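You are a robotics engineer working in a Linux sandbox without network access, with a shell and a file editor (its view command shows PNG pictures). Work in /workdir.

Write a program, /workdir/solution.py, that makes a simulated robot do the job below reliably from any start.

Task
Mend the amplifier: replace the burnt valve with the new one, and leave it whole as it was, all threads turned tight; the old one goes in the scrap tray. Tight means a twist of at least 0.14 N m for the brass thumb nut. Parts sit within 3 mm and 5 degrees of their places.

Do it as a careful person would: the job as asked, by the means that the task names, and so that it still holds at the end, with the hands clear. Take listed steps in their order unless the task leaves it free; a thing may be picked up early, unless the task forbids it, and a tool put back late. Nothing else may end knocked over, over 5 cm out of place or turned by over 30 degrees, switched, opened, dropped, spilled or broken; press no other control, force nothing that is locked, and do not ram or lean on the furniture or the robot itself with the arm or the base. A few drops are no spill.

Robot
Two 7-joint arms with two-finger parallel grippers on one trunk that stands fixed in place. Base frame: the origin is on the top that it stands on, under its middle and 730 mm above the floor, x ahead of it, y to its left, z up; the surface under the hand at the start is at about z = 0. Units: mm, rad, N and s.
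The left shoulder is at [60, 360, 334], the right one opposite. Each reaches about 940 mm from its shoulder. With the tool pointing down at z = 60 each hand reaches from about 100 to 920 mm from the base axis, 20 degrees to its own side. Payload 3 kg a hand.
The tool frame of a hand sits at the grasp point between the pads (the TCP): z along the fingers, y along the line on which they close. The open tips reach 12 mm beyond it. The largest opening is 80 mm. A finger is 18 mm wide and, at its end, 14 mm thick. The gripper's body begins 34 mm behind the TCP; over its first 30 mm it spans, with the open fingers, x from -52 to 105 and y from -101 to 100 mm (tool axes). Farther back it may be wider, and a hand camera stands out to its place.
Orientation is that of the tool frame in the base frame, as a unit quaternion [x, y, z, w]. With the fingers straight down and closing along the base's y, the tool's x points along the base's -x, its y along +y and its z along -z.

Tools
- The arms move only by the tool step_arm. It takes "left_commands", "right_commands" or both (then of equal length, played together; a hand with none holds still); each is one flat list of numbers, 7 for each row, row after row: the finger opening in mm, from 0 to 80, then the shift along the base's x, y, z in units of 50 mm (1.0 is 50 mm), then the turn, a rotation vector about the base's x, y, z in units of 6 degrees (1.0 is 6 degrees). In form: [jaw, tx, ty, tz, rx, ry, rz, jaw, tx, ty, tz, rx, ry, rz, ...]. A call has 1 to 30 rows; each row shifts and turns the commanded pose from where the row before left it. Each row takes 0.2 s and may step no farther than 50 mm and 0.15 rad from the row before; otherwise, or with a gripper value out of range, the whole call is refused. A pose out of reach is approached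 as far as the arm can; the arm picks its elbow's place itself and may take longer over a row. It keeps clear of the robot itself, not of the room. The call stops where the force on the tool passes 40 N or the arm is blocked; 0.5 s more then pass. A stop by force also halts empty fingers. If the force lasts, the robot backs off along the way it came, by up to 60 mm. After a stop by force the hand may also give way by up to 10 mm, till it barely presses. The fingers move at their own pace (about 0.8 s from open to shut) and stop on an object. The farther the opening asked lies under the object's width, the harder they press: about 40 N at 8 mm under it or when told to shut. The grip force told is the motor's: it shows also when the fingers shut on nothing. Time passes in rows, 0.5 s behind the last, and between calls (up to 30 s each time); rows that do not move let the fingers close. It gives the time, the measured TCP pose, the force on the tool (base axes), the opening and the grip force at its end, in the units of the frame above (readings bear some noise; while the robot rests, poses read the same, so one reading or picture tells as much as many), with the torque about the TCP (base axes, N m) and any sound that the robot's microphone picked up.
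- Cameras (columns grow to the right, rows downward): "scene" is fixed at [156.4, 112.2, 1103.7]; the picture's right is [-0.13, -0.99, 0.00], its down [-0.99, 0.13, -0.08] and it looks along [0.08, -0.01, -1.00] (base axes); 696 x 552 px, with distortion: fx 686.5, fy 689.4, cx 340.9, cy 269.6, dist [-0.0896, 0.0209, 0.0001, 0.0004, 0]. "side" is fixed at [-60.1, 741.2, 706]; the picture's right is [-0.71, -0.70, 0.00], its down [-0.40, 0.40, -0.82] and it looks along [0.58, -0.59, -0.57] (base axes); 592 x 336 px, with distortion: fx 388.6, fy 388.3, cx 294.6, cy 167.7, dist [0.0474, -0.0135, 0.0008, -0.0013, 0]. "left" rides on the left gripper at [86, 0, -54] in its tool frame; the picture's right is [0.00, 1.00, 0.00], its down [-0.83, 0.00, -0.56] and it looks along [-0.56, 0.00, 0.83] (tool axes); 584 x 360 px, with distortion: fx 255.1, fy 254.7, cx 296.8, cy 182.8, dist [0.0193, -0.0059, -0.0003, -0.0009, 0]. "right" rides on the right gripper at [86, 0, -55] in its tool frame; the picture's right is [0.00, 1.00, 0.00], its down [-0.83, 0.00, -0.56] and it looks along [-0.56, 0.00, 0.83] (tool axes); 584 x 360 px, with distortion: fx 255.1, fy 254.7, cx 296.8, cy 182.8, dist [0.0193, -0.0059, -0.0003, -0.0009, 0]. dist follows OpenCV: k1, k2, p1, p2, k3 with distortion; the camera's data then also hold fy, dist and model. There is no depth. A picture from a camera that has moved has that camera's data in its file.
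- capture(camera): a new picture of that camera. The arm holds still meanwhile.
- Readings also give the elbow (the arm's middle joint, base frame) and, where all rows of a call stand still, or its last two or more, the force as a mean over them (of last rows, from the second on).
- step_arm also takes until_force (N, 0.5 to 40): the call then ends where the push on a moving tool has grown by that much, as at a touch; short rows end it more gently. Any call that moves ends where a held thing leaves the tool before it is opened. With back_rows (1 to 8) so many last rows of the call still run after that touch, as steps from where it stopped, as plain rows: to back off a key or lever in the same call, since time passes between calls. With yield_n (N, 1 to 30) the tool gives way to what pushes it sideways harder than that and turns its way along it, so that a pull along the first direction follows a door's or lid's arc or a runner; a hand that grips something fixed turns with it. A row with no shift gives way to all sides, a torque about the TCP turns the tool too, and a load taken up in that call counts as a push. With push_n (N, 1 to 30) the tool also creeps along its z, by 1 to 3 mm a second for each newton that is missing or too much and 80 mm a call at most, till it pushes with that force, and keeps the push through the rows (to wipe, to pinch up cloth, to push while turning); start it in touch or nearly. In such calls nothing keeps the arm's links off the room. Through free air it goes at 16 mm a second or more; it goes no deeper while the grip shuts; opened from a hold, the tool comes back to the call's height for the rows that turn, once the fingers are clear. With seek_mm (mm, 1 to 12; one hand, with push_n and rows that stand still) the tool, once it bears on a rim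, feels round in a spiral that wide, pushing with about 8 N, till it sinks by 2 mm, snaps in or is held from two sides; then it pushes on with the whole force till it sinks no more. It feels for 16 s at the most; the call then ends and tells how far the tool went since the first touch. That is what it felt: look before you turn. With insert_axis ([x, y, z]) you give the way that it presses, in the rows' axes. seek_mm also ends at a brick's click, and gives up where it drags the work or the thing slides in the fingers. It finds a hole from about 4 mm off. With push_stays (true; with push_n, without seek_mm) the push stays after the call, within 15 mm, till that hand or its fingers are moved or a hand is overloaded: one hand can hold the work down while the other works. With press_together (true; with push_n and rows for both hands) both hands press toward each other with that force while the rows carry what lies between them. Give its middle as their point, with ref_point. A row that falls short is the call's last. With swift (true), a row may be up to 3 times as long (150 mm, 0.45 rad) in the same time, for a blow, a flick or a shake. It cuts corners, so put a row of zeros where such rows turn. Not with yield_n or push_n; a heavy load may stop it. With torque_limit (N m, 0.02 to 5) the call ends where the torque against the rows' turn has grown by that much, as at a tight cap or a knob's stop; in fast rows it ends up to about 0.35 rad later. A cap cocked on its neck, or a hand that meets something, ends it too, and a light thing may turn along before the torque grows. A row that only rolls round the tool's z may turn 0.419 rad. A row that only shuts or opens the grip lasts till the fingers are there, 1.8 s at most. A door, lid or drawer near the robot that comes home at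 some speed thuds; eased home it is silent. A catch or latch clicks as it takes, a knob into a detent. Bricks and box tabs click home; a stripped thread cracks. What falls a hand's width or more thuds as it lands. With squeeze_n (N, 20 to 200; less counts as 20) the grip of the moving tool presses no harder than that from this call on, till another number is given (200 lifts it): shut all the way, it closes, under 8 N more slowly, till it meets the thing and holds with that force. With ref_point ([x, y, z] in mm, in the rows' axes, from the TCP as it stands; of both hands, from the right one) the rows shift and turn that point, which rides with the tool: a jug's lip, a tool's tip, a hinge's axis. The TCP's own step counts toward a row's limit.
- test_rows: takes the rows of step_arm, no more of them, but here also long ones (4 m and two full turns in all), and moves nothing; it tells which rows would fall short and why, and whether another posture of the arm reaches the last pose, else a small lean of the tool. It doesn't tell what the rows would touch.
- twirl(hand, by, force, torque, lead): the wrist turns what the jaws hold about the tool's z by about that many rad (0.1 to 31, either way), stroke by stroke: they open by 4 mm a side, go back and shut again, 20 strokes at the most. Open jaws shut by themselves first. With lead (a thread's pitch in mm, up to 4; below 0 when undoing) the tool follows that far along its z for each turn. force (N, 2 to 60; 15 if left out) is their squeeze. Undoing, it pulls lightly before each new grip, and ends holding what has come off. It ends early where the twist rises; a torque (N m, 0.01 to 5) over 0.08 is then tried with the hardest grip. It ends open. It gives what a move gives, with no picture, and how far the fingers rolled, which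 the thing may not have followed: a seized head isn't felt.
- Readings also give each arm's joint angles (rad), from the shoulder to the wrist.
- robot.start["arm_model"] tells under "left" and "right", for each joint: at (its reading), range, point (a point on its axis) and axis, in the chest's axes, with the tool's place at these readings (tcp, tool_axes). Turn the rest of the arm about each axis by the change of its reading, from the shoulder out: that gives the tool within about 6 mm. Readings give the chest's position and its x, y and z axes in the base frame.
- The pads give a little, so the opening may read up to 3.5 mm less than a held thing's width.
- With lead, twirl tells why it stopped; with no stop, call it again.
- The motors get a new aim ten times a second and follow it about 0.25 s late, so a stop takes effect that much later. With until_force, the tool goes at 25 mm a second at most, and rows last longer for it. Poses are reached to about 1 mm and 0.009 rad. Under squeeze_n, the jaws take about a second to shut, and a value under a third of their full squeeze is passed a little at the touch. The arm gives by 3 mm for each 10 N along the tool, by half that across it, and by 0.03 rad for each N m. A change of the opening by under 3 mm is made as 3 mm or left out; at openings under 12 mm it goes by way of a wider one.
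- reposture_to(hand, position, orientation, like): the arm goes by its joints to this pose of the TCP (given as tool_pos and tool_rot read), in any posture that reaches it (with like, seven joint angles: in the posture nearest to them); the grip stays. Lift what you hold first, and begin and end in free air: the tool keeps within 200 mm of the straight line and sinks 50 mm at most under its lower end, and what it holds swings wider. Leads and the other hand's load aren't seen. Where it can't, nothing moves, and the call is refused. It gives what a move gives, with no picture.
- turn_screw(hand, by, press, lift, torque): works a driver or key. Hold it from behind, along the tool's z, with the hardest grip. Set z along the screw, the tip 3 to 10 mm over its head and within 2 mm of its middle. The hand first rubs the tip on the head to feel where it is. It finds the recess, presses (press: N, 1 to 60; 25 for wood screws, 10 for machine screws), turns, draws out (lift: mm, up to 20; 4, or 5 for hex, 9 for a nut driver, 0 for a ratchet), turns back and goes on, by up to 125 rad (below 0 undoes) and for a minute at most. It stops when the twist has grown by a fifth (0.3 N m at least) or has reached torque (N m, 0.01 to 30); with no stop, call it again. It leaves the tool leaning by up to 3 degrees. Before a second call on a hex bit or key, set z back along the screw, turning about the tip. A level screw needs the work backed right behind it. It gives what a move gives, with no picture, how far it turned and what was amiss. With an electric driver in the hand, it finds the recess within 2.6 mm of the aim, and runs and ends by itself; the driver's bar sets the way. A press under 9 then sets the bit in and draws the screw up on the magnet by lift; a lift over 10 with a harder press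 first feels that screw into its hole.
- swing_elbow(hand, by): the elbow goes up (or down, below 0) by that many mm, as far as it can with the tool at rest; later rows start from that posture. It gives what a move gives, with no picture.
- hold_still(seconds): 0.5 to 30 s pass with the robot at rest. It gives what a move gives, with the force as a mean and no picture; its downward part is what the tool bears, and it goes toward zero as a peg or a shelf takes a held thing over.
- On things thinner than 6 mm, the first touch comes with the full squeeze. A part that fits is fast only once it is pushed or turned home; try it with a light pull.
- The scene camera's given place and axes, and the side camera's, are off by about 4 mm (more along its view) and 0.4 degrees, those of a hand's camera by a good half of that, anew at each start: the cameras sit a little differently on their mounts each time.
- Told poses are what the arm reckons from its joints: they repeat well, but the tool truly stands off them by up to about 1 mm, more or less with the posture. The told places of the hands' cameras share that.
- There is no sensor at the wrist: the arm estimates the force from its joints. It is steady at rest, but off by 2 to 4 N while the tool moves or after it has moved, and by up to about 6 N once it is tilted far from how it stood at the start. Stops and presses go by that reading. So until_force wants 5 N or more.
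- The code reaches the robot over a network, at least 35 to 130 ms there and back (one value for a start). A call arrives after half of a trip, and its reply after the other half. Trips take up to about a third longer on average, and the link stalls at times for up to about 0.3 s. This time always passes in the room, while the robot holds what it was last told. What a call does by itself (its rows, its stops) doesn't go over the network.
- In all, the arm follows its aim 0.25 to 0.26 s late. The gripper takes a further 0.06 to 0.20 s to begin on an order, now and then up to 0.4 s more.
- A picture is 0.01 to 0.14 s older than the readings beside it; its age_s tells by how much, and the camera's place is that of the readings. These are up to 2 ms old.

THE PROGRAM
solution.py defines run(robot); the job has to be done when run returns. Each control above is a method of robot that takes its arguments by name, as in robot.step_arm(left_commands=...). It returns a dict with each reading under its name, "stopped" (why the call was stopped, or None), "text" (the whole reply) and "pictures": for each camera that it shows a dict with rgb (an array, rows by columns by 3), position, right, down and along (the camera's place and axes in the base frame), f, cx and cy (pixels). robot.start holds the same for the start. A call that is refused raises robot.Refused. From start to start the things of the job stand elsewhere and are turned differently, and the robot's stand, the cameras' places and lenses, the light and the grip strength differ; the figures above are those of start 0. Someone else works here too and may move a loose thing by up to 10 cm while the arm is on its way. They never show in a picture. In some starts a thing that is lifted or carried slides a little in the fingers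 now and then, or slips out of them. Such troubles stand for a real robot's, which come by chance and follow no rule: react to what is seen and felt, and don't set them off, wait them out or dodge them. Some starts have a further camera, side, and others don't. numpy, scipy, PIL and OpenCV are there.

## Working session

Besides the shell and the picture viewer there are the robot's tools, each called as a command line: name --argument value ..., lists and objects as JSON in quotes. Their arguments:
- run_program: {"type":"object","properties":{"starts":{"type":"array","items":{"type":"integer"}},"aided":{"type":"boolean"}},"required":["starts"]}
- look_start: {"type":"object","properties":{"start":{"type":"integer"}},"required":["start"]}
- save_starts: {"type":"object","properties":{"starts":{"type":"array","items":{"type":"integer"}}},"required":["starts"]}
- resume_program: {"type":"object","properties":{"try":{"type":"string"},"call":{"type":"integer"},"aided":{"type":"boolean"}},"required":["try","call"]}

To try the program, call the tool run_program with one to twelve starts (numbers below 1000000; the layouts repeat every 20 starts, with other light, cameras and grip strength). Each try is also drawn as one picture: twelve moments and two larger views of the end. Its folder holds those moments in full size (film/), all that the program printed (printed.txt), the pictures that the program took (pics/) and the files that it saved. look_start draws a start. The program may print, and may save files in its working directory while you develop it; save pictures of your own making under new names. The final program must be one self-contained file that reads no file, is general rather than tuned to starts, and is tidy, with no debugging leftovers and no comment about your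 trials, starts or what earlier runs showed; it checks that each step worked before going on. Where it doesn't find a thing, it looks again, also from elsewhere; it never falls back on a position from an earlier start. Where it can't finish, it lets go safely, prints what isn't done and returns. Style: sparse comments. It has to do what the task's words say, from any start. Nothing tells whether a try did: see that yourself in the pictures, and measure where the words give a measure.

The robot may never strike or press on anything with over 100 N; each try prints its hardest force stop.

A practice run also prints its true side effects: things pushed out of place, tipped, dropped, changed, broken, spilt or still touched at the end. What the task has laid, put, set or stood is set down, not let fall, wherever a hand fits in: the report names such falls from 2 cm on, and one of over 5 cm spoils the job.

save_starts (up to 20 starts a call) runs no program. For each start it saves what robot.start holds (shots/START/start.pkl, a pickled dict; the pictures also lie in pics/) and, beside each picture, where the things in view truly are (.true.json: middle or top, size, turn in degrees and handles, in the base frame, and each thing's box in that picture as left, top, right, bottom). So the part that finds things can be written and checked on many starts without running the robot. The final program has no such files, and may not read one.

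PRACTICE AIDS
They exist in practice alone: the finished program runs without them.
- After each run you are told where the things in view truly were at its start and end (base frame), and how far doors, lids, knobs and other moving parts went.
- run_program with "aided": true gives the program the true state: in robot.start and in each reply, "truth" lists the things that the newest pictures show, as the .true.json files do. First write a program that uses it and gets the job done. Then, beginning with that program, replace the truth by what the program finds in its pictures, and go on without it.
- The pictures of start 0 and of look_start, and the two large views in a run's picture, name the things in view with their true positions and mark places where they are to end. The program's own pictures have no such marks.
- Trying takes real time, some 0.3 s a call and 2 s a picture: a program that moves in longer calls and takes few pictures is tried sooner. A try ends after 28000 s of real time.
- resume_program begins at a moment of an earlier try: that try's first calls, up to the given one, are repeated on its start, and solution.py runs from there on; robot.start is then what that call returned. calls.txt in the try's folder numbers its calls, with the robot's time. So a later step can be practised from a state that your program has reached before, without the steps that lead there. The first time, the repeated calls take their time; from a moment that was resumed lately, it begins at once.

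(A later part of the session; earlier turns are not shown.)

```bash
cd /workdir && cat src/c_find.py
```

```text
def grid(x, y, z=0.0):
    return np.stack(np.meshgrid(x, y, z, indexing="ij"), -1)[:, :, 0]


def beyond(pose, box, points):
    """How far the points lie outside the box (x0, x1, y0, y1) of a thing at this pose."""
    x, y, _ = np.moveaxis((points - at(pose, 0)) @ rz(pose[2]), -1, 0)
    return np.max([box[0] - x, x - box[1], box[2] - y, y - box[3]], 0)


def climb(score, x, steps, rounds=5):
    moves = np.stack(np.meshgrid(*[np.arange(-2, 3)] * len(x)), -1).reshape(-1, len(x)) * steps
    for k in range(rounds):
        trials = x + moves / 2 ** k
        scores = score(trials)
        x = trials[np.argmax(scores)]
    return x, float(scores.max())


class Ground:
    """The bench from above, put together from several views."""

    points = grid(np.arange(100, 760, CELL), np.arange(-600, 800, CELL))

    def __init__(self, views):
        self.views = views
        warm = self.warmth(MAT_Z)
        self.mat = ndimage.binary_opening((warm < MAT_WARM).any(0))
        self.thing = np.isfinite(warm).any(0) & ~self.mat
        self.on_mat = np.zeros(self.mat.shape, np.uint8)
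        wide = cv2.findNonZero(ndimage.binary_opening(self.mat, iterations=5).astype(np.uint8))
        if wide is not None:
            cv2.fillConvexPoly(self.on_mat, cv2.convexHull(wide), 1)
        self.on_mat = self.on_mat > 0

    def warmth(self, z):
        return np.array([view.sample(view.warm, self.points + z * Z) for view in self.views])

    def coloured(self, low, high, z):
        """1 where the views show such a warmth at height z, -1 where they show another, 0 out of sight."""
        warm = self.warmth(z)
        return np.isfinite(warm).any(0) * np.where(((warm < low) | (warm > high)).any(0), -1.0, 1.0)

    def match(self, evidence, box, yaws, least, band=12):
        """The pose at which the evidence is high inside the box and low around it, or None."""
        span = np.arange(0, np.abs(box).max() * 1.5 + band, CELL)
        span = np.r_[-span[:0:-1], span]
        best, pose = least, None
        for yaw in yaws:
            out = beyond((0, 0, yaw), box, grid(span, span))
            inner, outer = out < 0, (out > 0) & (out < band)
            fit = cv2.filter2D(evidence, -1, inner / inner.sum() - outer / outer.sum(), borderType=cv2.BORDER_CONSTANT) / 2
            if fit.max() > best:
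                best, pose = fit.max(), at(self.points.reshape(-1, 3)[fit.argmax()], yaw)
        return pose

    def fitting(self, bare, box, yaw, margin):
        span = np.arange(0, np.abs(box).max() * 1.5 + margin, CELL)
        span = np.r_[-span[:0:-1], span]
        outline = (beyond((0, 0, yaw), box, grid(span, span)) < margin).astype(np.uint8)
        return cv2.erode(bare.astype(np.uint8), outline, borderValue=0) > 0

    def covers(self, points):
        cells = np.clip(((points - self.points[0, 0])[:, :2] / CELL).astype(int), 0, np.array(self.mat.shape) - 1)
        return self.on_mat[cells[:, 0], cells[:, 1]].all()

    def far_edge(self):
        return self.points[self.on_mat, 0].max()

    def leaflet(self, amp):
        """The leaflet that leans behind the amplifier, as a stair of (pose, box, top)."""
        behind = ndimage.binary_opening(self.thing & self.on_mat & (self.points[..., 0] > amp[0] + 140), iterations=12)
        if not behind.any():
            return []
        x, y, _ = self.points[behind].T
        x0, foot = x.min(), y[x < x.min() + 50]
        y0, y1 = foot.min(), foot.max()
        return [((0, 0, 0), (x0 + x, x0 + 250, y0, y1), MAT_Z + 1.4 * (x + 20)) for x in range(0, 200, 20)]

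    def amplifier(self):
        return self.match(self.thing * 1.0 - self.mat, (-51, 127, -147, 147), range(-45, 46, 3), 0.6)

    def tray(self):
        return self.match(self.coloured(0.35, 1, TRAY_Z), TRAY, range(-90, 90, 6), 0.45)

    def block(self):
        return self.match(self.coloured(0.14, 0.4, BLOCK_Z), BLOCK, range(-45, 45, 9), 0.45, band=8)


def fit_chassis(view, pose, caged):
    """The amplifier's pose from the edges of its chassis as seen from above it, or None."""
    edges = rectangle(*CHASSIS, CHASSIS_Z, step=2, corner=7)
    top = place(pose, edges[:, :1])
    rays = top + np.linspace(0, 110, 23)[:, None] * (view.eye - top) / (view.eye[2] - CHASSIS_Z)
    hidden = [(beyond(pose, box, rays) < 5) & (rays[..., 2] < z + 3) for box, z in FITTINGS + [CAGE_BODY] * caged]
    edges = edges[~np.any(hidden, (0, 2))]
    pose, share = fit_edges(view, view.grey, lambda x: place(x, edges), pose, (9, 5, 2.5, 2), 10, spread=(8, 8, 3))
    return pose if share > 0.5 else None


def find_disc(view, image, near, radius, reach, contrast):
    """The middle of a level disc at the height of near that stands out in the image, or None."""
    span = np.arange(-reach, reach + 0.1, radius / 6)
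    centres = near + grid(span, span).reshape(-1, 1, 3)
    inner, outer = (view.sample(image, centres + ring(share * radius, 0, 16)[:, 0]) for share in (0.75, 1.35))
    score = np.nan_to_num(np.clip(inner - outer, -3 * contrast, 3 * contrast)).mean(1)
    guess = at(centres[np.argmax(score - 1e-4 * contrast * np.linalg.norm(centres[:, 0] - near, axis=1)), 0], radius)
    pixel = np.linalg.norm(near - view.eye) / view.focal[0]
    reaches = max(3, 0.35 * radius / pixel), 3, 2
    x, share = fit_edges(view, image, lambda x: ring(x[2], near[2]) + at(x, 0), guess, reaches, contrast)
    return at(x, near[2]) if share > 0.5 and abs(x[2] / radius - 1) < 0.18 else None


def find_nut(view, near, reach):
    return find_disc(view, view.warm, near, 11.0, reach, 0.05)


def find_valve(view, near, reach, avoid=None):
    """The pose of the new valve as it lies on the mat; its yaw points from the pins to the glass."""
    red = np.clip((view.red - 0.11) / 0.12, 0, 1)
    metal = np.clip(1.4 - np.abs(view.warm - 0.05) / 0.14, 0, 1)
    around = np.radians([-70, -40, 0, 40, 70])
    parts = [(red, 1, [(t, 15 * np.sin(a), 15 * np.cos(a)) for t in (-26.5, -23, -19, -15, -11.5) for a in around]),
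             (red, -0.5, [(t, s, 0) for t in (-26, -19, -12) for s in (-17.5, 17.5)]),
             (red, -0.5, [(-8, 14 * np.sin(a), 14 * np.cos(a)) for a in around[1:4]]),
             (metal, 0.8, [(t, 0, 0) for t in (4, 10, 16, 22)] + [(t, s, 0) for t in (26, 30) for s in (-8, 0, 8)]),
             (metal, -0.6, [(t, s, 0) for t in (8, 16, 22, 26, 30) for s in (-13.5, 13.5)])]

    def score(poses):
        angle = np.radians(poses[:, 2])
        along = np.stack([np.cos(angle), np.sin(angle), 0 * angle], 1)
        centre = poses * [1, 1, 0] + VALVE_Z * Z
        across = unit(np.cross(along, view.eye - centre))
        frame = np.stack([along, across, np.cross(across, along)], 1)
        return sum(weight * np.nan_to_num(view.sample(image, centre[:, None] + np.array(spots) @ frame), nan=0.4).mean(1)
                   for image, weight, spots in parts)

    span = np.arange(-reach - 35, reach + 35, CELL)
    points = at(near, VALVE_Z) + grid(span, span)
    labels, count = ndimage.label(ndimage.binary_closing(view.sample(red, points) > 0.5, iterations=2))
    best, pose = 1.15, None
    for label in range(1, count + 1):
        blob = points[labels == label]
        if 200 < len(blob) * CELL ** 2 < 4000 and (avoid is None or beyond(avoid, TRAY, blob.mean(0)) > 0):
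            bases = blob.mean(0) + grid(np.arange(-16, 17, 4), np.arange(-16, 17, 4)).reshape(-1, 3)
            trials = np.concatenate([(bases + 19 * rz(yaw)[:, 0]) * [1, 1, 0] + yaw * Z for yaw in range(0, 360, 10)])
            x, fit = climb(score, trials[np.argmax(score(trials))], (2, 2, 4), 4)
            if fit > best:
                best, pose = fit, x
    return pose


def shows_valve(view, pose):
    """Whether the red base of the lying valve is still at this pose."""
    spots = [(t, 15 * np.sin(a), VALVE_Z + 15 * np.cos(a)) for t in (-25, -19, -13) for a in np.radians([-50, -25, 0, 25, 50])]
    return (view.sample(view.red, place(pose, spots)) > 0.17).mean() >= 0.6


def find_cage(view):
    """The pose of the cage as it stands on the mat."""
    ground, (box, height) = Ground([view]), CAGE_BODY
    top = height - CHASSIS_Z + MAT_Z
    pose = ground.match(ground.coloured(MAT_WARM, 0.15, top), box, range(-90, 90, 4), 0.5)
    if pose is None:
        return None
    sides = np.concatenate([segment((27, -80, top), (27, 80, top)), segment((-27, 80, top), (-27, -80, top))])
    pose, share = fit_edges(view, -np.abs(view.warm), lambda x: place(x, sides), pose, (12, 6, 3, 2), 0.05, spread=(20, 5, 10))
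    handle = rectangle(-4.4, 4.4, -29, 34, top + 20, step=1.2, corner=1)
    along, _ = fit_edges(view, view.light, lambda y: place(pose, handle + y * Y), [0], (20, 8, 3), 0.15)
    return at(place(pose, along * Y), pose[2]) if share > 0.5 else None


def shows_tray(view, pose):
    """Whether the rim of the tray is still at this pose."""
    inner, outer = (view.sample(view.warm, place(pose, rectangle(*(np.add(TRAY, (-d, d, -d, d))), TRAY_Z)[:, 0])) for d in (-9, 22))
    return (inner > 0.33).sum() > 0.7 * np.isfinite(inner).sum() and (outer > 0.35).sum() < 0.15 * np.isfinite(outer).sum()


def holds_valve(view, tray):
    """Whether something of a valve's size covers the yellow floor of the tray."""
    floor = place(tray, grid(np.arange(TRAY[0] + 10, TRAY[1] - 9, CELL), np.arange(TRAY[2] + 10, TRAY[3] - 9, CELL), 30))
    return (view.sample(view.warm, floor) < 0.33).sum() * CELL ** 2 > 700


def find_shield(view, near, reach):
    return find_disc(view, 2 * np.abs(view.warm) - view.grey / 100, near, 7.8, reach, 0.15)


def can_middle(x, y, rise):
    return np.stack([x, y, MAT_Z + 20 * np.abs(np.cos(np.radians(rise))) + 38 * np.abs(np.sin(np.radians(rise)))], -1)


def find_can(views, points, solids):
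    """The fallen shield as (x, y, yaw, rise), from its outline around one of these points."""
    steels = [np.clip((0.2 - np.abs(view.warm - 0.03)) / 0.1, 0, 1)
              * np.clip((view.grey / np.median(view.grey[view.warm < MAT_WARM]) - 0.7) / 0.3, 0, 1) for view in views]

    def outline(gap):
        ends = [(38 * s, 19 * np.sin(a), 19 * s * np.cos(a), s * gap) for s in (1, -1) for a in np.radians([-45, -15, 15, 45])]
        return ends + [(t, s * (20 + gap), 0, 0) for t in (-30, -18, -6, 6, 18, 30) for s in (1, -1)]

    inner, outer = (np.concatenate([outline(gap) for gap in widths]) for widths in ((-1.5, -5, -14), (1.5, 5)))

    def score(poses):
        (yaw, rise), middle = np.radians(poses[:, 2:].T), can_middle(*poses[:, [0, 1, 3]].T)
        along, total = np.stack([np.cos(yaw) * np.cos(rise), np.sin(yaw) * np.cos(rise), np.sin(rise)], 1), 0
        for view, steel in zip(views, steels):
            sight = unit(view.eye - middle)
            across = unit(np.cross(along, sight))
            bulge = np.cross(along, across) * np.sign((along * sight).sum(1, keepdims=True))
            frame = np.stack([along, across, bulge, np.cross(sight, across)], 1)
            a, b = (np.nan_to_num(view.sample(steel, middle[:, None] + spots @ frame), nan=0.5) for spots in (inner, outer))
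            total = total + (a.mean(1) - b.mean(1)) / len(views)
        unsupported = gaps(solids, middle + 38 * along * np.sign(rise)[:, None]) > 30
        return total - (0.06 + 0.3 * unsupported) * (rise != 0) - (gaps(solids, middle) < 12)

    points = points[np.any([view.sample(steel, points) > 0.5 for view, steel in zip(views, steels)], 0)]
    best, pose = 0.5, None
    for rise in (0, 30, 50) if len(points) else ():
        trials = np.array([(x, y, yaw, rise) for x, y, _ in points for yaw in range(0, 360, 20)])
        x, fit = climb(score, trials[np.argmax(score(trials))], (4, 4, 6, min(rise, 6)))
        if fit > best:
            best, pose = fit, x
    return pose


def find_hole(view, near):
    return find_disc(view, -view.light, near, 10.8, 14, 0.15)


def find_socket(view, near):
    return find_disc(view, -view.light, near, 16.5, 8, 0.15)


def find_stripe(view, foot):
    """The bearing of the white stripe on the base of an upright valve, whose lower rim is at foot."""
    facing = bearing(view.eye - foot)
    angles = facing + np.arange(-66, 67.0)
    out = np.stack([np.cos(np.radians(angles)), np.sin(np.radians(angles)), 0 * angles], 1)
    wall = view.sample(view.red, foot + BASE_RADIUS * out[:, None] + np.arange(3, 16.0)[:, None] * Z)
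    reddest = np.sort(wall, 1)[:, -3]
    dip = np.minimum(reddest[:-28], reddest[28:]) - ndimage.uniform_filter1d(np.nan_to_num(reddest, nan=1), 5)[14:-14]
    dip = np.nan_to_num(dip)
    best = np.argmax(dip)
    near = (np.abs(np.arange(len(dip)) - best) < 12) & (dip > dip[best] / 2)
    return np.average(angles[14:-14][near], weights=dip[near]) if dip[best] > 0.05 else None


def find_base(view, foot, *loose):
    """The middle of the lower rim of an upright valve's base. It may lie off foot sideways and in the loose directions."""
    rim, facing = ring(BASE_RADIUS, 0), rz(bearing(view.eye - foot))
    edges = np.concatenate([rim[rim[:, 0, 0] > 0], segment((-2, -BASE_RADIUS, 17), (-2, -BASE_RADIUS, 1), 1.5),
                            segment((-2, BASE_RADIUS, 1), (-2, BASE_RADIUS, 17), 1.5)]) @ facing.T
    ways, red = np.array([*loose, Y]) @ facing.T, np.clip(view.red, 0.14, 0.4)
    fits = [fit_edges(view, red, lambda x: edges + foot + x @ ways, shift * np.eye(len(ways))[0], (8, 5, 3, 2), 0.03)
            for shift in (0, -4, -9)]
    x, share = max(fits, key=lambda fit: fit[1])
    return foot + x @ ways if share > 0.35 else None
```

```bash
cd /workdir && cat src/d_plan.py src/e_arm.py
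```

```text
def block_of(x, y, z, step=9.0):
    spans = [np.linspace(low, high, int(np.ceil((high - low) / step)) + 1) for low, high in (x, y, z)]
    return np.stack(np.meshgrid(*spans), -1).reshape(-1, 3)


def hand_shape(jaw):
    """Points on the fingers, and on the rest of the hand and the wrist, in tool axes."""
    fingers = np.array([(x, side * (jaw / 2 + y), z) for x in (-9, 9) for side in (1, -1)
                        for y, z in ((0, 12), (14, 12), (0, 0), (16, 0), (18, -10), (25, -22), (33, -34))])
    rest = [block_of((-32, 32), (-101, 101), (-34, -34)), block_of((-32, 32), (-101, 101), (-100, -50), 18),
            block_of((-52, -52), (-48, 48), (-100, -45)), block_of((32, 105), (-16, 16), (-46, -46)),
            block_of((105, 105), (-16, 16), (-78, -46))]
    return fingers, np.concatenate(rest + [ring(62, z, 16)[:, 0] for z in range(-250, -100, 30)])


def gaps(solids, points):
    return np.min([np.maximum(beyond(pose, box, points), points[..., 2] - top) for pose, box, top in solids], 0)


def clearance(solids, points):
    return gaps(solids, points).min() if solids else np.inf


def hand_room(solids, p, axes, jaw):
    fingers, rest = (p + points @ axes.T for points in hand_shape(jaw))
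    return min(clearance(solids, np.r_[fingers, rest]), fingers[:, 2].min() - MAT_Z + 3, rest[:, 2].min() - MAT_Z)


def cheapest(choices, cost, count):
    costs = np.array([cost(choice) for choice in choices])
    return [(costs[k], choices[k]) for k in np.argsort(costs)[:count] if np.isfinite(costs[k])]


class Rod:
    """A round part: the middle of its axis, the bearing and the rise of its top end, and the opening that suits it."""

    def __init__(self, middle, yaw, rise, jaw):
        self.middle, self.frame, self.jaw = middle, rz(yaw) @ ry(-rise), jaw

    def grasp(self, flip, lean, along, depth, roll=0):
        axes = self.frame @ turn(X, roll) @ pointing(flip, lean)
        return self.middle + along * self.frame[:, 0] - depth * axes[:, 2], axes

    def is_near(self, other):
        return apart(self.middle, other.middle) < 45 and np.allclose(self.frame, other.frame, atol=0.6)

    def fits_palm(self, p, axes):
        ends = np.concatenate([ring(self.jaw / 2 - 7, z, 12)[:, 0] for z in (-38, 38)])[:, ::-1]
        return ((self.middle + ends @ self.frame.T - p) @ axes[:, 2]).min() > -32


def lying_valve(pose):
    return Rod(at(pose, VALVE_Z), pose[2], 0, 44)


# Grasps of a rod: (flip, lean toward its top end, place along it, distance of the TCP from its axis, roll about it).
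ROLLS = (0, 12, -12, 22, -22)
UPRIGHTING = (0, 45, 9.5, 5, 0)
RAISING = list(itertools.product((0,), (45, 60), (17, 24), (5, 9), ROLLS))
CARRYING = list(itertools.product((0, 180), (0, 20, -20, 38, -38), (8, 17, -18), (5, 9, 12.5), ROLLS))
def between(start, poses, step, swing):
    """The way from start through these poses, cut into steps."""
    way, (p0, axes0) = [], start
    for p, axes in poses:
        spin = Rotation.from_matrix(axes @ axes0.T).as_rotvec()
        count = int(np.ceil(max(np.linalg.norm(p - p0) / step, np.degrees(np.linalg.norm(spin)) / swing, 1e-6)))
        way += [(p0 + (p - p0) * k / count, Rotation.from_rotvec(spin * k / count).as_matrix() @ axes0)
                for k in range(1, count + 1)]
        p0, axes0 = p, axes
    return way


class Arm:
    """One arm. aim and aim_axes are the pose that it was last told, held the width of what it carries."""

    def __init__(self, robot, side, readings):
        self.robot, self.side, self.readings = robot, side, readings
        self.shoulder = np.array([60, 360 if side == "left" else -360, 0])
        self.offset, self.balance = np.zeros(3), np.ones(3)
        self.jaw, self.held, self.snapped = 80.0, None, False
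        self.sync()

    def read(self, name):
        return np.array(self.readings[f"{self.side}_{name}"], float)

    @property
    def tcp(self):
        return self.read("tool_pos")

    @property
    def axes(self):
        return Rotation.from_quat(self.read("tool_rot")).as_matrix()

    @property
    def opening(self):
        return float(self.read("opening"))

    @property
    def pose(self):
        return self.aim, self.aim_axes

    def sync(self, share=1.0):
        if share == 1:
            self.aim, self.aim_axes = self.tcp, self.axes
        else:
            error = Rotation.from_matrix(self.axes @ self.aim_axes.T).as_rotvec()
            self.aim = self.aim + share * (self.tcp - self.aim)
            self.aim_axes = Rotation.from_rotvec(share * error).as_matrix() @ self.aim_axes

    def call(self, name, **arguments):
        try:
            reply = getattr(self.robot, name)(**arguments)
        except self.robot.Refused as refusal:
            raise Trouble(f"{name} was refused: {refusal}")
        self.readings.update(reply)
        return reply

    def view(self):
        picture = self.call("capture", camera=self.side)["pictures"][self.side]
        return View(picture, self.tcp, self.axes, self.opening, self.offset, self.balance)

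    def rows(self, poses):
        rows, (p0, axes0) = [], self.pose
        for p, axes in poses:
            spin = Rotation.from_matrix(axes @ axes0.T).as_rotvec(degrees=True)
            rows += [self.jaw, *(p - p0) / 50, *spin / 6]
            p0, axes0 = p, axes
        return {f"{self.side}_commands": [float(v) for v in rows]}

    def heading(self, p, axes):
        """The hand's yaw, counted the way that the wrist can turn."""
        outward = bearing(p - self.shoulder)
        return outward + wrap(bearing(axes[:, 1]) - 90 - outward)

    def route(self, start, end, height):
        """The corners of a way up to this height, across and down."""
        (p0, axes0), (p1, axes1) = start, end
        up, down = at(p0, max(p0[2], height)), at(p1, max(p1[2], height))
        yaws = self.heading(p0, axes0), self.heading(p1, axes1)
        halfway = [((up + down) / 2, pointing(np.mean(yaws)))] if np.ptp(yaws) > 120 else []
        return [(up, axes0)] * int(up[2] > p0[2] + 2) + halfway + [(down, axes1)] + [end] * int(down[2] > p1[2])

    def reaches(self, corners):
        try:
            return "every row is in reach" in self.robot.test_rows(**self.rows(between(self.pose, corners, 90, 45)))["text"]
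        except self.robot.Refused:
            return False

    def follow(self, way, **options):
        """Runs the rows. Returns whether a stop that was asked for ended them."""
        for first in range(0, len(way), 30):
            part = [self.pose] + way[first:first + 30]
            reply = self.call("step_arm", **self.rows(part[1:]), **options)
            self.aim, self.aim_axes = part[-1][0].copy(), part[-1][1]
            stop = reply["stopped"] or ""
            short = "out of reach" in reply["text"]
            for sound in re.findall("snap|pop", reply["text"].partition("heard:")[2].split("\n")[0]):
                self.snapped = sound == "snap"
            touched = "row's line" in stop
            if touched:
                row = min(int(stop.partition("row ")[2].split()[0].strip(":")), len(part) - 1)
                start, along = part[row - 1][0], part[row][0] - part[row - 1][0]
                self.aim = start + along * ((self.tcp - start) @ along) / max(along @ along, 1e-9)
                self.aim_axes = part[row][1] if np.allclose(part[row][1], part[row - 1][1], atol=0.01) else self.axes
            elif stop or short or "push_n" in options:
                self.sync()
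            if self.held and ("left the tool" in stop or self.opening < self.held - 6):
                self.held = None
                raise Trouble("a part slipped out of the hand")
            check(not short, f"the {self.side} arm can't reach")
            if touched or "torque grew" in stop or stop and "push_n" in options:
                return True
            if stop:
                raise Knock(f"the {self.side} arm was stopped")
        return False

    def move(self, p=None, axes=None, step=40.0, swing=7.5, **options):
        pose = (self.aim if p is None else np.array(p, float), self.aim_axes if axes is None else axes)
        return self.follow(between(self.pose, [pose], step, swing), **options)

    def shift(self, by, **options):
        return self.move(self.aim + by, **options)

    def rest(self, rows=1, **options):
        return self.follow([self.pose] * rows, **options)

    def fly(self, p, axes, step=40.0):
        """A move through free air, after which the readings tell how far the aim has drifted."""
        self.move(p, axes, step)
        self.sync(0.35)

    def travel(self, p, axes, jaw=None, height=CLEAR_Z):
        """Goes up to this height, sets the jaws there, and goes across and down."""
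        step = 30 if self.held else 45
        if self.aim[2] < height - 2:
            self.fly(at(self.aim, height), self.aim_axes, step)
        if jaw and not self.held:
            self.jaw = float(jaw)
        for corner in self.route(self.pose, (np.array(p, float), axes), height):
            self.fly(*corner, step)

    def look_down(self, eye, yaw=0, jaw=80, target=None):
        """A picture from this place, straight down or of the target."""
        axes = pointing(yaw, CAMERA_LEAN)
        if target is not None:
            axes = Rotation.from_rotvec(np.cross(unit(target - eye), Z)).as_matrix() @ axes
        self.travel(eye - axes @ CAMERA, axes, jaw)
        return self.view()

    def approach(self, p, axes):
        touched = self.move(p, axes, step=8, until_force=9)
        check(not touched or np.linalg.norm(self.tcp - p) < 4.5, "something was in the way of the fingers")

    def touch(self, z, above=24, below=6):
        """Goes down till the tool or its load bears, at about this height. Returns the height."""
        if self.aim[2] > z + above:
            self.move(at(self.aim, z + above), step=25)
        for _ in range(5):
            if not self.move(at(self.aim, z - below), step=5, until_force=5.5) or self.tcp[2] < z + 2:
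                break
            height = self.tcp[2]
            self.shift(-1.5 * Z)
            if self.tcp[2] > height - 0.8:
                self.shift(1.5 * Z)
                break
        return self.tcp[2]

    def seek(self, force, width):
        self.rest(3, push_n=force, seek_mm=width, insert_axis=[0, 0, -1])
        return self.tcp[2]

    def press_home(self, force, entered):
        """Feels for the seat of the held part till the TCP is under the height entered, and pushes till it snaps in."""
        self.rest(4, push_n=10)
        if not self.snapped and self.tcp[2] > entered:
            self.seek(10, 4)
        if not self.snapped and self.tcp[2] < entered:
            for share in (0.6, 0.8, 1):
                if not self.snapped:
                    self.rest(4, push_n=share * force)
            if not self.snapped:
                self.shift(-1.5 * Z)
        return self.snapped

    def open(self, jaw):
        self.held, self.jaw = None, float(jaw)
        self.rest()

    def grip(self, force):
        self.jaw = 0.0
        self.rest(squeeze_n=force)
        return self.opening

    def take(self, force, width):
        """Grips, and tells whether a thing of this width is between the fingers."""
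        if abs(self.grip(force) - width) < 3:
            self.held, self.snapped = self.opening, False
        return self.held is not None

    def wound(self, limit):
        return abs(self.read("joint angles")[2]) > limit

    def unwind(self):
        """Goes to a roomy place and brings the elbow back over the arm's line there."""
        self.travel(at(self.shoulder + 420 * X, 400), DOWN, 80)
        if self.wound(0.2):
            self.call("reposture_to", hand=self.side, position=self.aim.tolist(), like=[0, -0.3, 0, 2.3, 0, 1.1, 0],
                      orientation=Rotation.from_matrix(self.aim_axes).as_quat().tolist())
            self.sync()
```

```bash
cd /workdir && cat src/f_job.py
```

```text
class Job:
    def __init__(self, robot):
        readings = dict(robot.start)
        self.left, self.right = Arm(robot, "left", readings), Arm(robot, "right", readings)
        self.arm, self.parked = self.left, []
        self.amp = self.tray = self.block = self.ground = self.leaflet = self.wall = None
        self.cage = self.shield = self.valve = None
        self.nuts, self.studs, self.seats, self.set_aside = {}, {}, {}, {}
        self.put_down, self.carries = None, []
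        self.asides = itertools.cycle([0 * X, 0 * X, 40 * Y, 40 * Y, -40 * X, -40 * X])

    def park(self, arm):
        if arm not in self.parked:
            arm.unwind()
            if self.amp is not None:
                arm.fly((350, self.amp[1] + 540, 440) if arm is self.left else (380, -520, 440), DOWN)
            self.parked.append(arm)

    def use(self, arm):
        self.park(self.right if arm is self.left else self.left)
        self.arm = arm
        if arm in self.parked:
            self.parked.remove(arm)
        return arm

    # Finding things

    def survey(self):
        views = []
        for arm, y in ((self.left, 330), (self.right, -120)):
            self.arm, fits = arm, []
            for yaw in (0, 15, -15):
                view = arm.look_down(np.array([400, y, 470]), yaw, 50)
                fits.append(camera_offset(view))
                if fits[-1][1] > 0.8:
                    break
            arm.offset = arm.offset + max(fits, key=lambda fit: fit[1])[0]
            arm.balance = arm.balance * white_balance(arm.view())
            views.append(arm.look_down(np.array([400, y, 470]) + next(self.asides)))
        self.ground = ground = Ground(views)
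        self.amp = need(ground.amplifier(), "the amplifier")
        self.tray = need(ground.tray(), "the scrap tray")
        self.block = need(ground.block(), "the wooden block")
        self.leaflet, self.wall = ground.leaflet(self.amp), ground.far_edge()

    def roomy(self, eye):
        """The nearest place for the camera at which the wrist is clear of the trunk and the wall."""
        return np.array([np.clip(eye[0], 320, self.wall - 235), *eye[1:]])

    def look_at_amplifier(self, arm, caged):
        for shift, height in ((0, 430), (-30, 380), (20, 480)):
            view = arm.look_down(place(self.amp, (40 + shift, shift, height)), self.amp[2])
            pose = fit_chassis(view, self.amp, caged)
            if pose is None:
                pose = Ground([view]).amplifier()
                pose = None if pose is None else fit_chassis(view, pose, caged)
            if pose is not None:
                break
        self.amp = need(pose, "the amplifier")
        return view

    def solids(self):
        """What stands on the mat while the amplifier is open, as (pose, box, top)."""
        solids = [(self.amp, box, top) for box, top in FITTINGS + [(CHASSIS, CHASSIS_Z), ((-12, 44, 112, 144), NUT_TOP)]]
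        solids += [(self.block, BLOCK, BLOCK_Z - 1), (self.tray, TRAY, TRAY_Z), (self.wall * X, WALL, 2000)] + self.leaflet
        return solids + [solid for part in self.set_aside.values() for solid in part]

    def free_spot(self, box, near, yaw):
        """The pose nearest to near at which such a box stands on the bare mat."""
        ground = self.ground
        spots = ground.points[ground.fitting(ground.mat & (gaps(self.solids(), ground.points) > 0), box, yaw, 11)]
        check(len(spots), "the mat has no free place")
        return at(spots[np.argmin(np.linalg.norm(spots - at(near, 0), axis=1))], yaw)

    # The thumb nuts. end is 1 for the left one, which the right arm works, and -1 for the right one.

    def over_nut(self, end, swing=35):
        return pointing(self.amp[2] + 180 - end * (90 - swing), 36)

    def look_at_end(self, end):
        """Looks at this end of the chassis. Returns the arm, its view and the pose of the amplifier in it."""
        arm = self.use(self.right if end > 0 else self.left)
        for _ in range(2):
            arm.travel(place(self.amp, (0, end * STUD_Y, 230)), self.over_nut(end), 32)
            view = arm.view()
            pose = fit_chassis(view, self.amp, True)
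            if pose is not None:
                return arm, view, pose
            self.look_at_amplifier(arm, True)
        raise Trouble("the amplifier wasn't found")

    def close_in_on_nut(self, arm, end, nut):
        """Brings the open fingers around the nut whose top is at about this place. Returns its true place."""
        for height, reach in ((45, 8), (22, 5)):
            arm.fly(nut + height * Z, self.over_nut(end))
            nut = need(find_nut(arm.view(), nut, reach), "the nut")
        arm.fly(nut + 20 * Z, self.over_nut(end))
        arm.approach(nut + 3.5 * Z, self.over_nut(end))
        return nut

    def feel_nut(self, arm, end, nut):
        """The height of the TCP with the shut fingertips on the nut."""
        axes = self.over_nut(end)
        tips = at(nut - axes @ (-9, 0, 12), nut[2] + 15)
        arm.move(at(arm.aim, tips[2] + 10), axes)
        arm.jaw = 0.0
        arm.move(tips + 10 * Z)
        arm.rest(2, squeeze_n=25)
        arm.touch(tips[2], above=8)
        arm.shift(-0.7 * Z)
        height = arm.tcp[2]
        arm.move(tips + 10 * Z)
        arm.open(32)
        arm.fly(at(nut, tips[2] + 10), axes)
        return height

    def grip_nut(self, arm, p, force):
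        """Grips the nut on its stud. That draws the hand over its middle, and p is corrected by as much."""
        before, across = arm.tcp, arm.axes[:, 1]
        check(abs(arm.grip(force) - NUT_WIDTH) < 3, "the fingers missed the nut")
        p += 0.8 * across * ((arm.tcp - before) @ across)

    def stroke(self, arm, end, p, sense, **options):
        """Turns the nut by the little that the cage leaves room for; sense 1 undoes it."""
        first, last = (20, 50) if sense * end > 0 else (50, 20)
        arm.move(p, self.over_nut(end, first))
        self.grip_nut(arm, p, 60 if sense > 0 else 40)
        stopped = arm.move(p, self.over_nut(end, last), swing=4, **options)
        arm.open(32)
        return stopped

    def spin(self, arm, end, p, sense, cycles):
        """Spins a loose nut by wiping it with each finger in turn."""
        axes = self.over_nut(end, 25)
        across, middle = axes[:, 1], p - 2 * unit(axes[:, 2] * [1, 1, 0])
        along = sense * np.cross(Z, across)
        arm.move(p, axes)
        arm.open(24)
        cycle = [middle + 7 * a * along + 3.7 * b * across for a, b in ((-1, -1), (1, -1), (1, 1), (-1, 1))]
        arm.follow([(corner, axes) for corner in [middle - 7 * along] + cycle * cycles + [middle - 7 * along, p]])

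    def comes_up(self, arm, p):
        self.grip_nut(arm, p, 25)
        height = arm.tcp[2]
        arm.shift(3 * Z)
        free = arm.tcp[2] - height > 2
        if not free:
            arm.shift(-3 * Z)
        return free

    def lay_nut_down(self, arm, end):
        spot = place(self.amp, (31.5, end * 131, NUT_TOP - 3))
        arm.move(at(arm.aim, 102), step=10)
        arm.move(at(spot, 102), self.over_nut(end), step=15)
        arm.touch(CHASSIS_Z + NUT_GRIP)
        self.nuts[end] = spot
        arm.open(28)
        arm.shift(40 * Z)

    def take_off_nut(self, end):
        arm, view, amp = self.look_at_end(end)
        self.put_down = lambda arm: self.lay_nut_down(arm, end)
        nut = find_nut(view, place(amp, (0, end * STUD_Y, NUT_TOP)), 5)
        if nut is None and end in self.nuts:
            return
        nut = self.close_in_on_nut(arm, end, need(nut, "the nut"))
        p = nut + 3.5 * Z
        if end not in self.seats:
            self.studs[end] = (nut - at(amp, 0)) @ rz(amp[2])
            self.seats[end] = self.feel_nut(arm, end, nut)
            arm.approach(p, self.over_nut(end))
        for batch in range(16):
            for _ in range(2 * (batch % 8 == 0)):
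                self.stroke(arm, end, p, 1)
            self.spin(arm, end, p, 1, 6)
            p[2] = min(p[2] + 0.9, NUT_TOP + 7.5)
            if batch > 2 and self.comes_up(arm, p):
                self.nuts[end], arm.held = nut, arm.opening
                return self.lay_nut_down(arm, end)
            arm.open(32)
        raise Trouble("the nut doesn't come off")

    def put_on_nut(self, end):
        arm, view, amp = self.look_at_end(end)
        self.put_down = lambda arm: self.lay_nut_down(arm, end)
        stud = place(amp, self.studs[end])
        if find_nut(view, stud + 3 * Z, 3) is None:
            arm.jaw = 28.0
            nut = need(find_nut(view, self.nuts[end], 40), "the nut")
            self.nuts[end] = self.close_in_on_nut(arm, end, nut)
            check(arm.take(25, NUT_WIDTH), "the fingers missed the nut")
            self.start_nut(arm, end, stud)
        else:
            self.close_in_on_nut(arm, end, stud + 3 * Z)
        self.run_nut_down(arm, end, stud)

    def start_nut(self, arm, end, stud):
        hang = arm.tcp[2] - self.nuts[end][2]
        arm.move(at(arm.aim, 102), step=10)
        for _ in range(3):
            arm.fly(at(stud, 102), self.over_nut(end))
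            nut = need(find_nut(arm.view(), arm.tcp - hang * Z, 6), "the nut")
            arm.move(at(arm.tcp + stud - nut, 100), self.over_nut(end))
            if arm.touch(82 + hang, above=11) < 85 + hang or arm.seek(4, 3) < 85 + hang:
                break
        else:
            raise Trouble("the nut doesn't go on its stud")
        p = at(stud, 84.5)
        for _ in range(5):
            arm.held = None
            arm.move(at(arm.aim, arm.tcp[2] - 1.5), self.over_nut(end, 35 - 15 * end), swing=4)
            if not self.comes_up(arm, p):
                return arm.open(32)
            arm.shift(-3 * Z)
            arm.open(32)
            arm.move(at(stud, 86), self.over_nut(end, 35 + 15 * end))
            arm.grip(25)
        raise Trouble("the nut's thread doesn't catch")

    def tighten(self, arm, end, p):
        """Tells whether the nut has borne the twist that was asked in three strokes."""
        borne = 0
        for _ in range(10):
            borne += self.stroke(arm, end, p, -1, torque_limit=TIGHT)
            if borne == 3:
                return True
        return False

    def run_nut_down(self, arm, end, stud):
        p, rise = at(stud, NUT_TOP + 3.5), 5.0
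        self.grip_nut(arm, p, 25)
        arm.open(32)
        for _ in range(6):
            for _ in range(int(rise) + 2):
                self.spin(arm, end, p + np.clip(rise - 1, 0, 4) * Z, -1, 6)
                rise -= 0.9
            arm.open(32)
            for _ in range(2):
                self.stroke(arm, end, p, -1)
            rise = self.feel_nut(arm, end, at(p, NUT_TOP)) - self.seats[end]
            arm.approach(p, self.over_nut(end))
            if rise < 0.9 and self.tighten(arm, end, p):
                break
        else:
            raise Trouble("the nut doesn't get tight")
        arm.move(axes=self.over_nut(end))
        arm.shift(40 * Z)

    # The cage

    def set_cage_down(self, arm):
        axes = pointing(self.cage[2] - 90)
        arm.move(at(arm.aim, CLEAR_Z), step=15)
        arm.fly((self.cage[0], self.amp[1] - 40, CLEAR_Z), axes, step=25)
        arm.fly(at(self.cage, MAT_Z + CAGE_GRIP + 40), axes, step=25)
        arm.touch(MAT_Z + CAGE_GRIP)
        arm.open(40)
        self.set_aside["cage"] = [(self.cage, CAGE_BODY[0], CAGE_BODY[1] - CHASSIS_Z + MAT_Z),
                                  (self.cage, HANDLE, CAGE_GRIP + 14), (self.cage, CAGE_FOOT, MAT_Z + 3)]
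        arm.shift(50 * Z)

    def take_off_cage(self):
        if "cage" in self.set_aside:
            return
        arm = self.use(self.left)
        self.look_at_amplifier(arm, True)
        self.cage = self.free_spot(CAGE_FOOT, (245, -165), self.amp[2])
        axes = pointing(self.amp[2] - 90)
        for aside in (0, -12, 12):
            handle = place(self.amp, (aside, 0, CHASSIS_Z + CAGE_GRIP))
            arm.travel(handle + 48 * Z, axes, 48, 0 if aside else CLEAR_Z)
            if arm.touch(handle[2], above=48, below=0) > handle[2] + 3:
                arm.shift(4 * Z)
            if arm.aim[2] < handle[2] + 27 and arm.take(60, 12):
                break
            arm.open(48)
            arm.move(handle + 48 * Z)
        else:
            raise Trouble("the fingers missed the cage")
        arm.move(at(self.amp, arm.aim[2]), step=4, until_force=8)
        check(not arm.shift(20 * Z, step=5, until_force=16), "the cage doesn't come off")
        self.put_down = self.set_cage_down
        self.set_cage_down(arm)

    def put_on_cage(self):
        arm = self.use(self.left)
        self.look_at_amplifier(arm, False)
        for height in (150, 50):
            arm.travel(place(self.cage, (0, height / 4, MAT_Z + CAGE_GRIP + height)), pointing(self.cage[2] - 90), 60,
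                       0 if height < 100 else CLEAR_Z)
            seen = need(find_cage(arm.view()), "the cage")
            turned = wrap(2 * (seen[2] - self.cage[2])) / 2
            if apart(seen, self.cage) > 6 or abs(turned) > 3:
                self.cage = at(seen, self.cage[2] + turned)
        handle, axes = at(self.cage, MAT_Z + CAGE_GRIP), pointing(self.cage[2] - 90)
        arm.jaw = 40.0
        arm.fly(handle + 25 * Z, axes)
        arm.approach(handle, axes)
        check(arm.take(60, 12), "the fingers missed the cage")
        self.put_down = self.set_cage_down
        seat, axes = at(self.amp, CHASSIS_Z + CAGE_GRIP), pointing(self.amp[2] - 90)
        arm.move(handle + 40 * Z, step=15)
        arm.fly((handle[0], self.amp[1] - 40, CLEAR_Z), axes, step=25)
        arm.fly(at(seat, CLEAR_Z), axes, step=25)
        check(not arm.move(seat + 28 * Z, axes, step=10, until_force=10), "the cage doesn't go over the valves")
        for along, twist in ((0, 0), (0, 0.8), (0, -0.8), (5, 0), (-5, 0), (0, 1.6), (0, -1.6)):
            arm.move(place(self.amp, (0, along, seat[2] + 28)), rz(twist) @ axes, step=8)
            height = arm.touch(seat[2], above=28)
            if height < seat[2] + 7 or arm.seek(5, 4) < height - 9:
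                arm.open(40)
                return arm.shift(50 * Z)
        raise Trouble("the cage doesn't go on its studs")

    # The shield and the burnt valve

    def reach_into_socket(self, arm, jaw, z):
        self.look_at_amplifier(arm, False)
        p, axes = place(self.amp, (0, SOCKET_Y, z)), pointing(self.amp[2] + 90)
        arm.travel(at(p, 158), axes, jaw)
        arm.approach(p, axes)

    def set_shield_down(self, arm):
        arm.move(at(arm.aim, CARRY_Z), step=20)
        arm.travel(at(self.shield, MAT_Z + SHIELD_GRIP + 30), pointing(self.amp[2] + 90), height=CARRY_Z)
        arm.touch(MAT_Z + SHIELD_GRIP)
        arm.open(56)
        arm.shift(50 * Z)

    def take_off_shield(self):
        arm = self.use(self.right)
        self.put_down = self.set_shield_down
        if self.shield is None:
            self.shield = self.free_spot(SHIELD, place(self.amp, (48, -185, 0)), 0)
            self.set_aside["shield"] = [(self.shield, SHIELD, MAT_Z + 76)]
< truncated lines 335-374 >
...      self.use(carrier).travel(p + 50 * Z, axes, shield.jaw)
            carrier.approach(p, axes)
            self.put_down = lambda arm: self.put_back(arm, p, axes)
            check(carrier.take(30, 39.5), "the fingers missed the shield")
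            carrier.shift(110 * Z, step=15)
            self.set_rod_down(carrier, *end.grasp(*grasp[:4]))
            self.shield = at(end.middle - 38 * end.frame[:, 0], 0)

    def take_shield(self, arm, axes):
        for height in (110, 40):
            top = at(self.shield, MAT_Z + 76)
            arm.travel(top + height * Z, axes, 60, 0 if height < 100 else CLEAR_Z)
            seen = need(find_shield(arm.view(), top, 10), "the shield")
            check(apart(seen, top) < 12, "the shield has moved")
            if apart(seen, top) > 4:
                self.shield = at(seen, 0)
        arm.fly(at(self.shield, MAT_Z + 96), axes)
        arm.approach(at(self.shield, MAT_Z + SHIELD_GRIP), axes)
        check(arm.take(30, 39.5), "the fingers missed the shield")

    def put_on_shield(self):
        arm, axes = self.use(self.right), pointing(self.amp[2] + 90)
        if not self.set_aside.pop("shield", None):
            self.stand_shield_up(arm)
        self.look_at_amplifier(arm, False)
        self.take_shield(arm, axes)
        self.put_down = self.set_shield_down
        seat = place(self.amp, (0, SOCKET_Y, CHASSIS_Z + SHIELD_GRIP))
        arm.travel(at(seat, 220), axes, height=CARRY_Z)
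        for _ in range(3):
            check(arm.touch(seat[2], above=100) < seat[2] + 35, "the shield doesn't go over the valve")
            if arm.press_home(18, seat[2] + 4):
                arm.open(56)
                return arm.shift(50 * Z)
            arm.move(at(seat, arm.aim[2] + 12), axes)
        raise Trouble("the shield doesn't snap home")

    def scrap_burnt_valve(self):
        arm = self.use(self.right)
        self.reach_into_socket(arm, 44, 114)
        if arm.take(30, 27):
            self.put_down = self.lay_in_tray
            arm.shift(20 * Z, step=3)
            self.lay_in_tray(arm)
        else:
            arm.open(44)
        view = arm.look_down(self.roomy(at(self.tray, 340) + next(self.asides)))
        self.tray = need(Ground([view]).tray(), "the scrap tray")
        check(holds_valve(view, self.tray), "the burnt valve isn't in the scrap tray")

    def lay_in_tray(self, arm):
        axes, load = pointing(-70, 58), block_of((-19, 19), (-19, 19), (-20, 68), 90)
        for _ in range(4):
            arm.travel(at(self.tray, 225) + 130 * rz(-70)[:, 0], pointing(-70, CAMERA_LEAN), height=CARRY_Z)
            self.tray = need(Ground([arm.view().hide(load)]).tray(), "the scrap tray")
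            p = at(self.tray, 55) + 14 * rz(-70)[:, 0]
            arm.fly(p + 110 * Z, axes, step=30)
            arm.fly(p + 45 * Z, axes, step=20)
            if shows_tray(arm.view().hide(load), self.tray):
                arm.touch(p[2], above=30, below=12)
                arm.open(50)
                return arm.shift(60 * Z)
        raise Trouble("the scrap tray wasn't found")

    # The new valve

    def look_for_valve(self, arm):
        if arm.wound(0.6):
            arm.unwind()
        for eye in ((400, 200, 470), (330, 100, 430), (450, 300, 470), (350, -100, 470)):
            view = arm.look_down(np.array(eye) + self.amp[1] * Y)
            self.valve = find_valve(view, view.eye, 400, self.tray)
            if self.valve is not None:
                break
        need(self.valve, "the new valve")
        view = arm.look_down(self.roomy(at(self.valve, 300)))
        self.valve = need(find_valve(view, self.valve, 120, self.tray), "the new valve")

    def strain(self, arm, rod, grasp):
        """How awkward this grasp of the rod is; inf where there's no room for it."""
        p, axes = rod.grasp(*grasp)
        lean, roll = np.abs(np.degrees(np.arcsin(np.clip(axes[2, :2], -1, 1))))
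        along, depth = grasp[2:4]
        wrist = apart(p - 210 * axes[:, 2], arm.shoulder)
        turned = abs(arm.heading(p, axes) - bearing(p - arm.shoulder))
        if not (270 < wrist < 795 and turned < 150 and rod.fits_palm(p, axes) and hand_room(self.solids(), p, axes, rod.jaw) > 4):
            return np.inf
        cramped = max(0, 335 - wrist) / 10 + max(0, wrist - 740) / 30
        return lean / 20 + roll / 8 + abs(along) / 8 + (depth - 5) ** 2 / 10 + cramped + turned / 150

    def can_upright(self, valve):
        forearm = place(valve, [(100, -85, 235)])
        return (abs(wrap(valve[2] + 10)) < 65 and clearance(self.leaflet, forearm) > 58
                and self.strain(self.left, lying_valve(valve), UPRIGHTING) < 6)

    def has_room(self, spot):
        outline = place(spot, block_of((-52, 52), (-32, 32), (MAT_Z, MAT_Z)))
        return clearance(self.solids(), outline) > 0 and self.ground.covers(outline)

    def good_spots(self):
        """Poses around the block in which the valve can be stood up, even if it rolls a little, as (cost, rod)."""
        points, best = grid(np.arange(-130, 60, 20), np.arange(-30, 150, 20)).reshape(-1, 3), place(self.block, (10, 95, 0))
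        spots = [at(p, yaw) for p in place(self.block, points) for yaw in (0, -30, 30, -60)]
        return [(apart(spot, best) / 80 + abs(spot[2]) / 40, lying_valve(spot)) for spot in spots
                if self.has_room(spot) and all(self.can_upright(spot + error) for error in ((5, -7, -5), (-5, -7, 5)))]

    def plan_carry(self, rod, grasps, ends, lift=0):
        """An arm, its grasp of the rod, and to which of the ends, given as (cost, rod), it can carry that; or None."""
        self.park(self.left)
        self.park(self.right)

        def grasp_cost(way):
            arm, grasp = way
            return self.strain(arm, rod, grasp) + 1.5 * sum(old[:2] == (arm, grasp[0]) for old in self.carries)

        def end_cost(arm, grasp, cost, end):
            return cost + self.strain(arm, end, grasp[:4]) / 2 + sum(old[2].is_near(end) for old in self.carries)

        plans = [(first + second, arm, grasp, end)
                 for first, (arm, grasp) in cheapest(list(itertools.product((self.left, self.right), grasps)), grasp_cost, 40)
                 for second, (_, end) in cheapest(ends, lambda end: end_cost(arm, grasp, *end), 21)[::5]]
        for _, arm, grasp, end in sorted(plans, key=lambda plan: plan[0]):
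            start, (p, axes) = rod.grasp(*grasp), end.grasp(*grasp[:4])
            lifted = start[0] + lift * Z, start[1]
            if arm.reaches(arm.route(arm.pose, start, CLEAR_Z) + [lifted] + self.low_route(arm, lifted, (p - 10 * Z, axes))):
                self.carries.append((arm, grasp[0], end))
                return arm, grasp, end
        return None

    def low_route(self, arm, start, end):
        """The lowest route on which a lying valve and the hand pass everything."""
        solids = self.solids()
        for height in range(70, 220, 20):
            corners = arm.route(start, end, height)
            if all(hand_room(solids, p, axes, 27) > 12 and clearance(solids, ring(55, -30, 16)[:, 0] + p) > 0
                   for p, axes in between(start, corners, 20, 10) if p[2] > height - 1):
                break
        return corners

    def set_rod_down(self, arm, p, axes):
        for corner in self.low_route(arm, arm.pose, (p + 24 * Z, axes)):
            arm.fly(*corner, step=30)
        arm.touch(p[2])
        arm.open(arm.opening + 17)
        arm.shift(60 * Z)

    def put_back(self, arm, p, axes):
        arm.move(at(arm.aim, max(arm.aim[2], 125)), step=15)
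        self.set_rod_down(arm, p, axes)

    def grasp_valve(self, arm, grasp):
        for height in (100, 35):
            p, axes = lying_valve(self.valve).grasp(*grasp)
            arm.travel(p + height * Z, axes, 44, 0 if height < 100 else CLEAR_Z)
            view = arm.view()
            seen = find_valve(view, self.valve, 10)
            if seen is None or apart(seen, self.valve) > 10 or abs(wrap(seen[2] - self.valve[2])) > 14:
                check(shows_valve(view, self.valve), "the new valve has moved")
            elif grasp == UPRIGHTING or arm is self.right:
                self.valve = seen
        pose = lying_valve(self.valve).grasp(*grasp)
        arm.approach(*pose)
        self.put_down = lambda arm: self.put_back(arm, *pose)
        check(arm.take(30, 26.5 if grasp[2] > 0 else 29.5), "the fingers missed the new valve")

    def check_upright(self, arm):
        foot = arm.tcp + 10 * rz(-75)[:, 0] - 41.5 * Z
        seen = find_base(arm.view(), foot, X, Z)
        check(seen is not None and np.linalg.norm(seen - foot) < 7, "the new valve has slid in the fingers")

    def stand_valve_up(self, arm):
        view = arm.look_down(at(self.block, 300))
        hole = need(find_hole(view, at(self.block, BLOCK_Z)), "the block's hole")
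        self.block = at(hole, self.block[2])
        for _ in range(3):
            self.look_for_valve(self.use(self.left))
            if self.can_upright(self.valve):
                break
            plan = self.plan_carry(lying_valve(self.valve), CARRYING, self.good_spots())
            carrier, grasp, end = need(plan, "a way to take the new valve")
            self.grasp_valve(self.use(carrier), grasp)
            self.set_rod_down(carrier, *end.grasp(*grasp[:4]))
        else:
            raise Trouble("the new valve doesn't lie well")
        if arm.wound(0.2):
            arm.unwind()
        self.grasp_valve(arm, UPRIGHTING)
        arm.shift(70 * Z, step=15)
        axes = pointing(-75, -47)
        p = at(hole, 64.3) - 3.5 * rz(-75)[:, 0]
        arm.fly(at(hole, 125), pointing(-35), step=30)
        arm.fly(at(p, 115), axes)
        self.check_upright(arm)
        check(arm.touch(p[2], above=35, below=8) < p[2] + 6 or arm.seek(5, 6) < p[2] + 6, "the new valve doesn't go into the block")
        self.check_upright(arm)
        arm.open(50)
        arm.shift(-50 * axes[:, 2])
        arm.shift(60 * Z)

    def look_at_block(self, arm, yaw, height=0):
        """Whether the valve stands in the block, and the bearing of its stripe if that shows from this side."""
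        foot = at(self.block, BLOCK_Z)
        arm.travel(at(foot, 125) - 20 * rz(yaw)[:, 0], pointing(yaw), 60, height)
        view = arm.view()
        seen = find_base(view, foot, X)
        return seen is not None, find_stripe(view, foot if seen is None else seen)

    def look_for_stripe(self, arm):
        misses = 0
        for yaw in (0, -70, -140, 70, 140, -35, -105, 35, 105):
            stands, stripe = self.look_at_block(arm, yaw, 0 if yaw else CLEAR_Z)
            misses = 0 if stands else misses + 1
            check(misses < 3, "the new valve doesn't stand in the block")
            if stripe is not None and abs(wrap(stripe - 180 - yaw)) > 25:
                _, stripe = self.look_at_block(arm, np.clip(wrap(stripe - 180), -145, 145))
            if stripe is not None:
                return stripe
        raise Trouble("the new valve's stripe wasn't found")

    def plug_valve_in(self, arm):
        if arm.wound(0.6):
            arm.unwind()
        self.look_at_amplifier(arm, False)
        stripe = self.look_for_stripe(arm)
        yaw = min((wrap(stripe - 180 + aside) for aside in (-40, 40)), key=abs)
        arm.travel(at(self.block, 115), pointing(yaw), 44, 0)
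        arm.approach(at(self.block, BLOCK_Z + VALVE_GRIP), pointing(yaw))
        self.put_down = lambda arm: self.stand_in_block(arm, yaw)
        check(arm.take(45, 26.5), "the fingers missed the new valve")
        arm.shift(25 * Z, step=8)
        socket = place(self.amp, (0, SOCKET_Y, 64))
        arm.travel(at(socket, 190), pointing(wrap(yaw + self.amp[2] + 180 - stripe)), height=CARRY_Z - 20)
        for _ in range(3):
            view = arm.view()
            seen = find_socket(view, socket)
            foot = need(find_base(view, arm.tcp - VALVE_GRIP * Z, Z), "the new valve")
            error = wrap(self.amp[2] + 180 - need(find_stripe(view, foot), "the new valve's stripe"))
            error -= np.clip(error, -4, 4) / 2
            p = (socket if seen is None else seen) - rz(error) @ (foot - arm.tcp)
            arm.fly(at(p, 165), rz(error) @ arm.axes)
            arm.touch(114, above=40)
            if arm.press_home(30, 123.5):
                arm.open(40)
                return arm.shift(60 * Z)
            arm.shift(20 * Z, step=4)
            arm.fly(at(socket, 190), arm.aim_axes)
        raise Trouble("the new valve doesn't go into its socket")

    def fit_new_valve(self):
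        arm = self.use(self.left)
        if self.valve is None or not self.look_at_block(arm, 0, CLEAR_Z)[0]:
            self.stand_valve_up(arm)
        self.plug_valve_in(arm)

    def stand_in_block(self, arm, yaw):
        arm.travel(at(self.block, BLOCK_Z + VALVE_GRIP + 45), pointing(yaw), height=CARRY_Z - 20)
        arm.touch(BLOCK_Z + VALVE_GRIP, above=45)
        arm.seek(5, 4)
        arm.open(44)
        arm.shift(60 * Z)

    # The order of work

    def recover(self):
        """Sets down what the hand holds, and draws the hand back."""
        arm = self.arm
        if arm.held and self.put_down:
            with contextlib.suppress(Trouble):
                return self.put_down(arm)
        with contextlib.suppress(Trouble):
            if arm.held:
                arm.touch(MAT_Z + 20, above=500)
            arm.open(np.clip(arm.opening + 8, 32, 80))
            arm.shift(60 * Z)

    def steps(self):
        return [("look over the bench", self.survey),
                ("take off the left nut", lambda: self.take_off_nut(1)),
                ("take off the right nut", lambda: self.take_off_nut(-1)),
                ("take off the cage", self.take_off_cage),
                ("take off the shield", self.take_off_shield),
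                ("put the burnt valve in the scrap tray", self.scrap_burnt_valve),
                ("plug the new valve in", self.fit_new_valve),
                ("put on the shield", self.put_on_shield),
                ("put on the cage", self.put_on_cage),
                ("screw on the right nut", lambda: self.put_on_nut(-1)),
                ("screw on the left nut", lambda: self.put_on_nut(1))]

    def attempt(self, step):
        """Tries the step till it works. Returns the last fault if it doesn't."""
        patience = 8
        while patience > 0:
            self.put_down = None
            try:
                step()
                return None
            except Trouble as trouble:
                fault = trouble
                patience -= 3 if isinstance(trouble, Knock) else 1
                self.recover()
        return fault


def run(robot):
    job = Job(robot)
    steps = job.steps()
    for index, (_, step) in enumerate(steps):
        fault = job.attempt(step)
        if fault:
            print(f"Stopped because {fault}. Not done:", "; ".join(name for name, _ in steps[index:]))
            break
    job.park(job.left)
    job.park(job.right)
```

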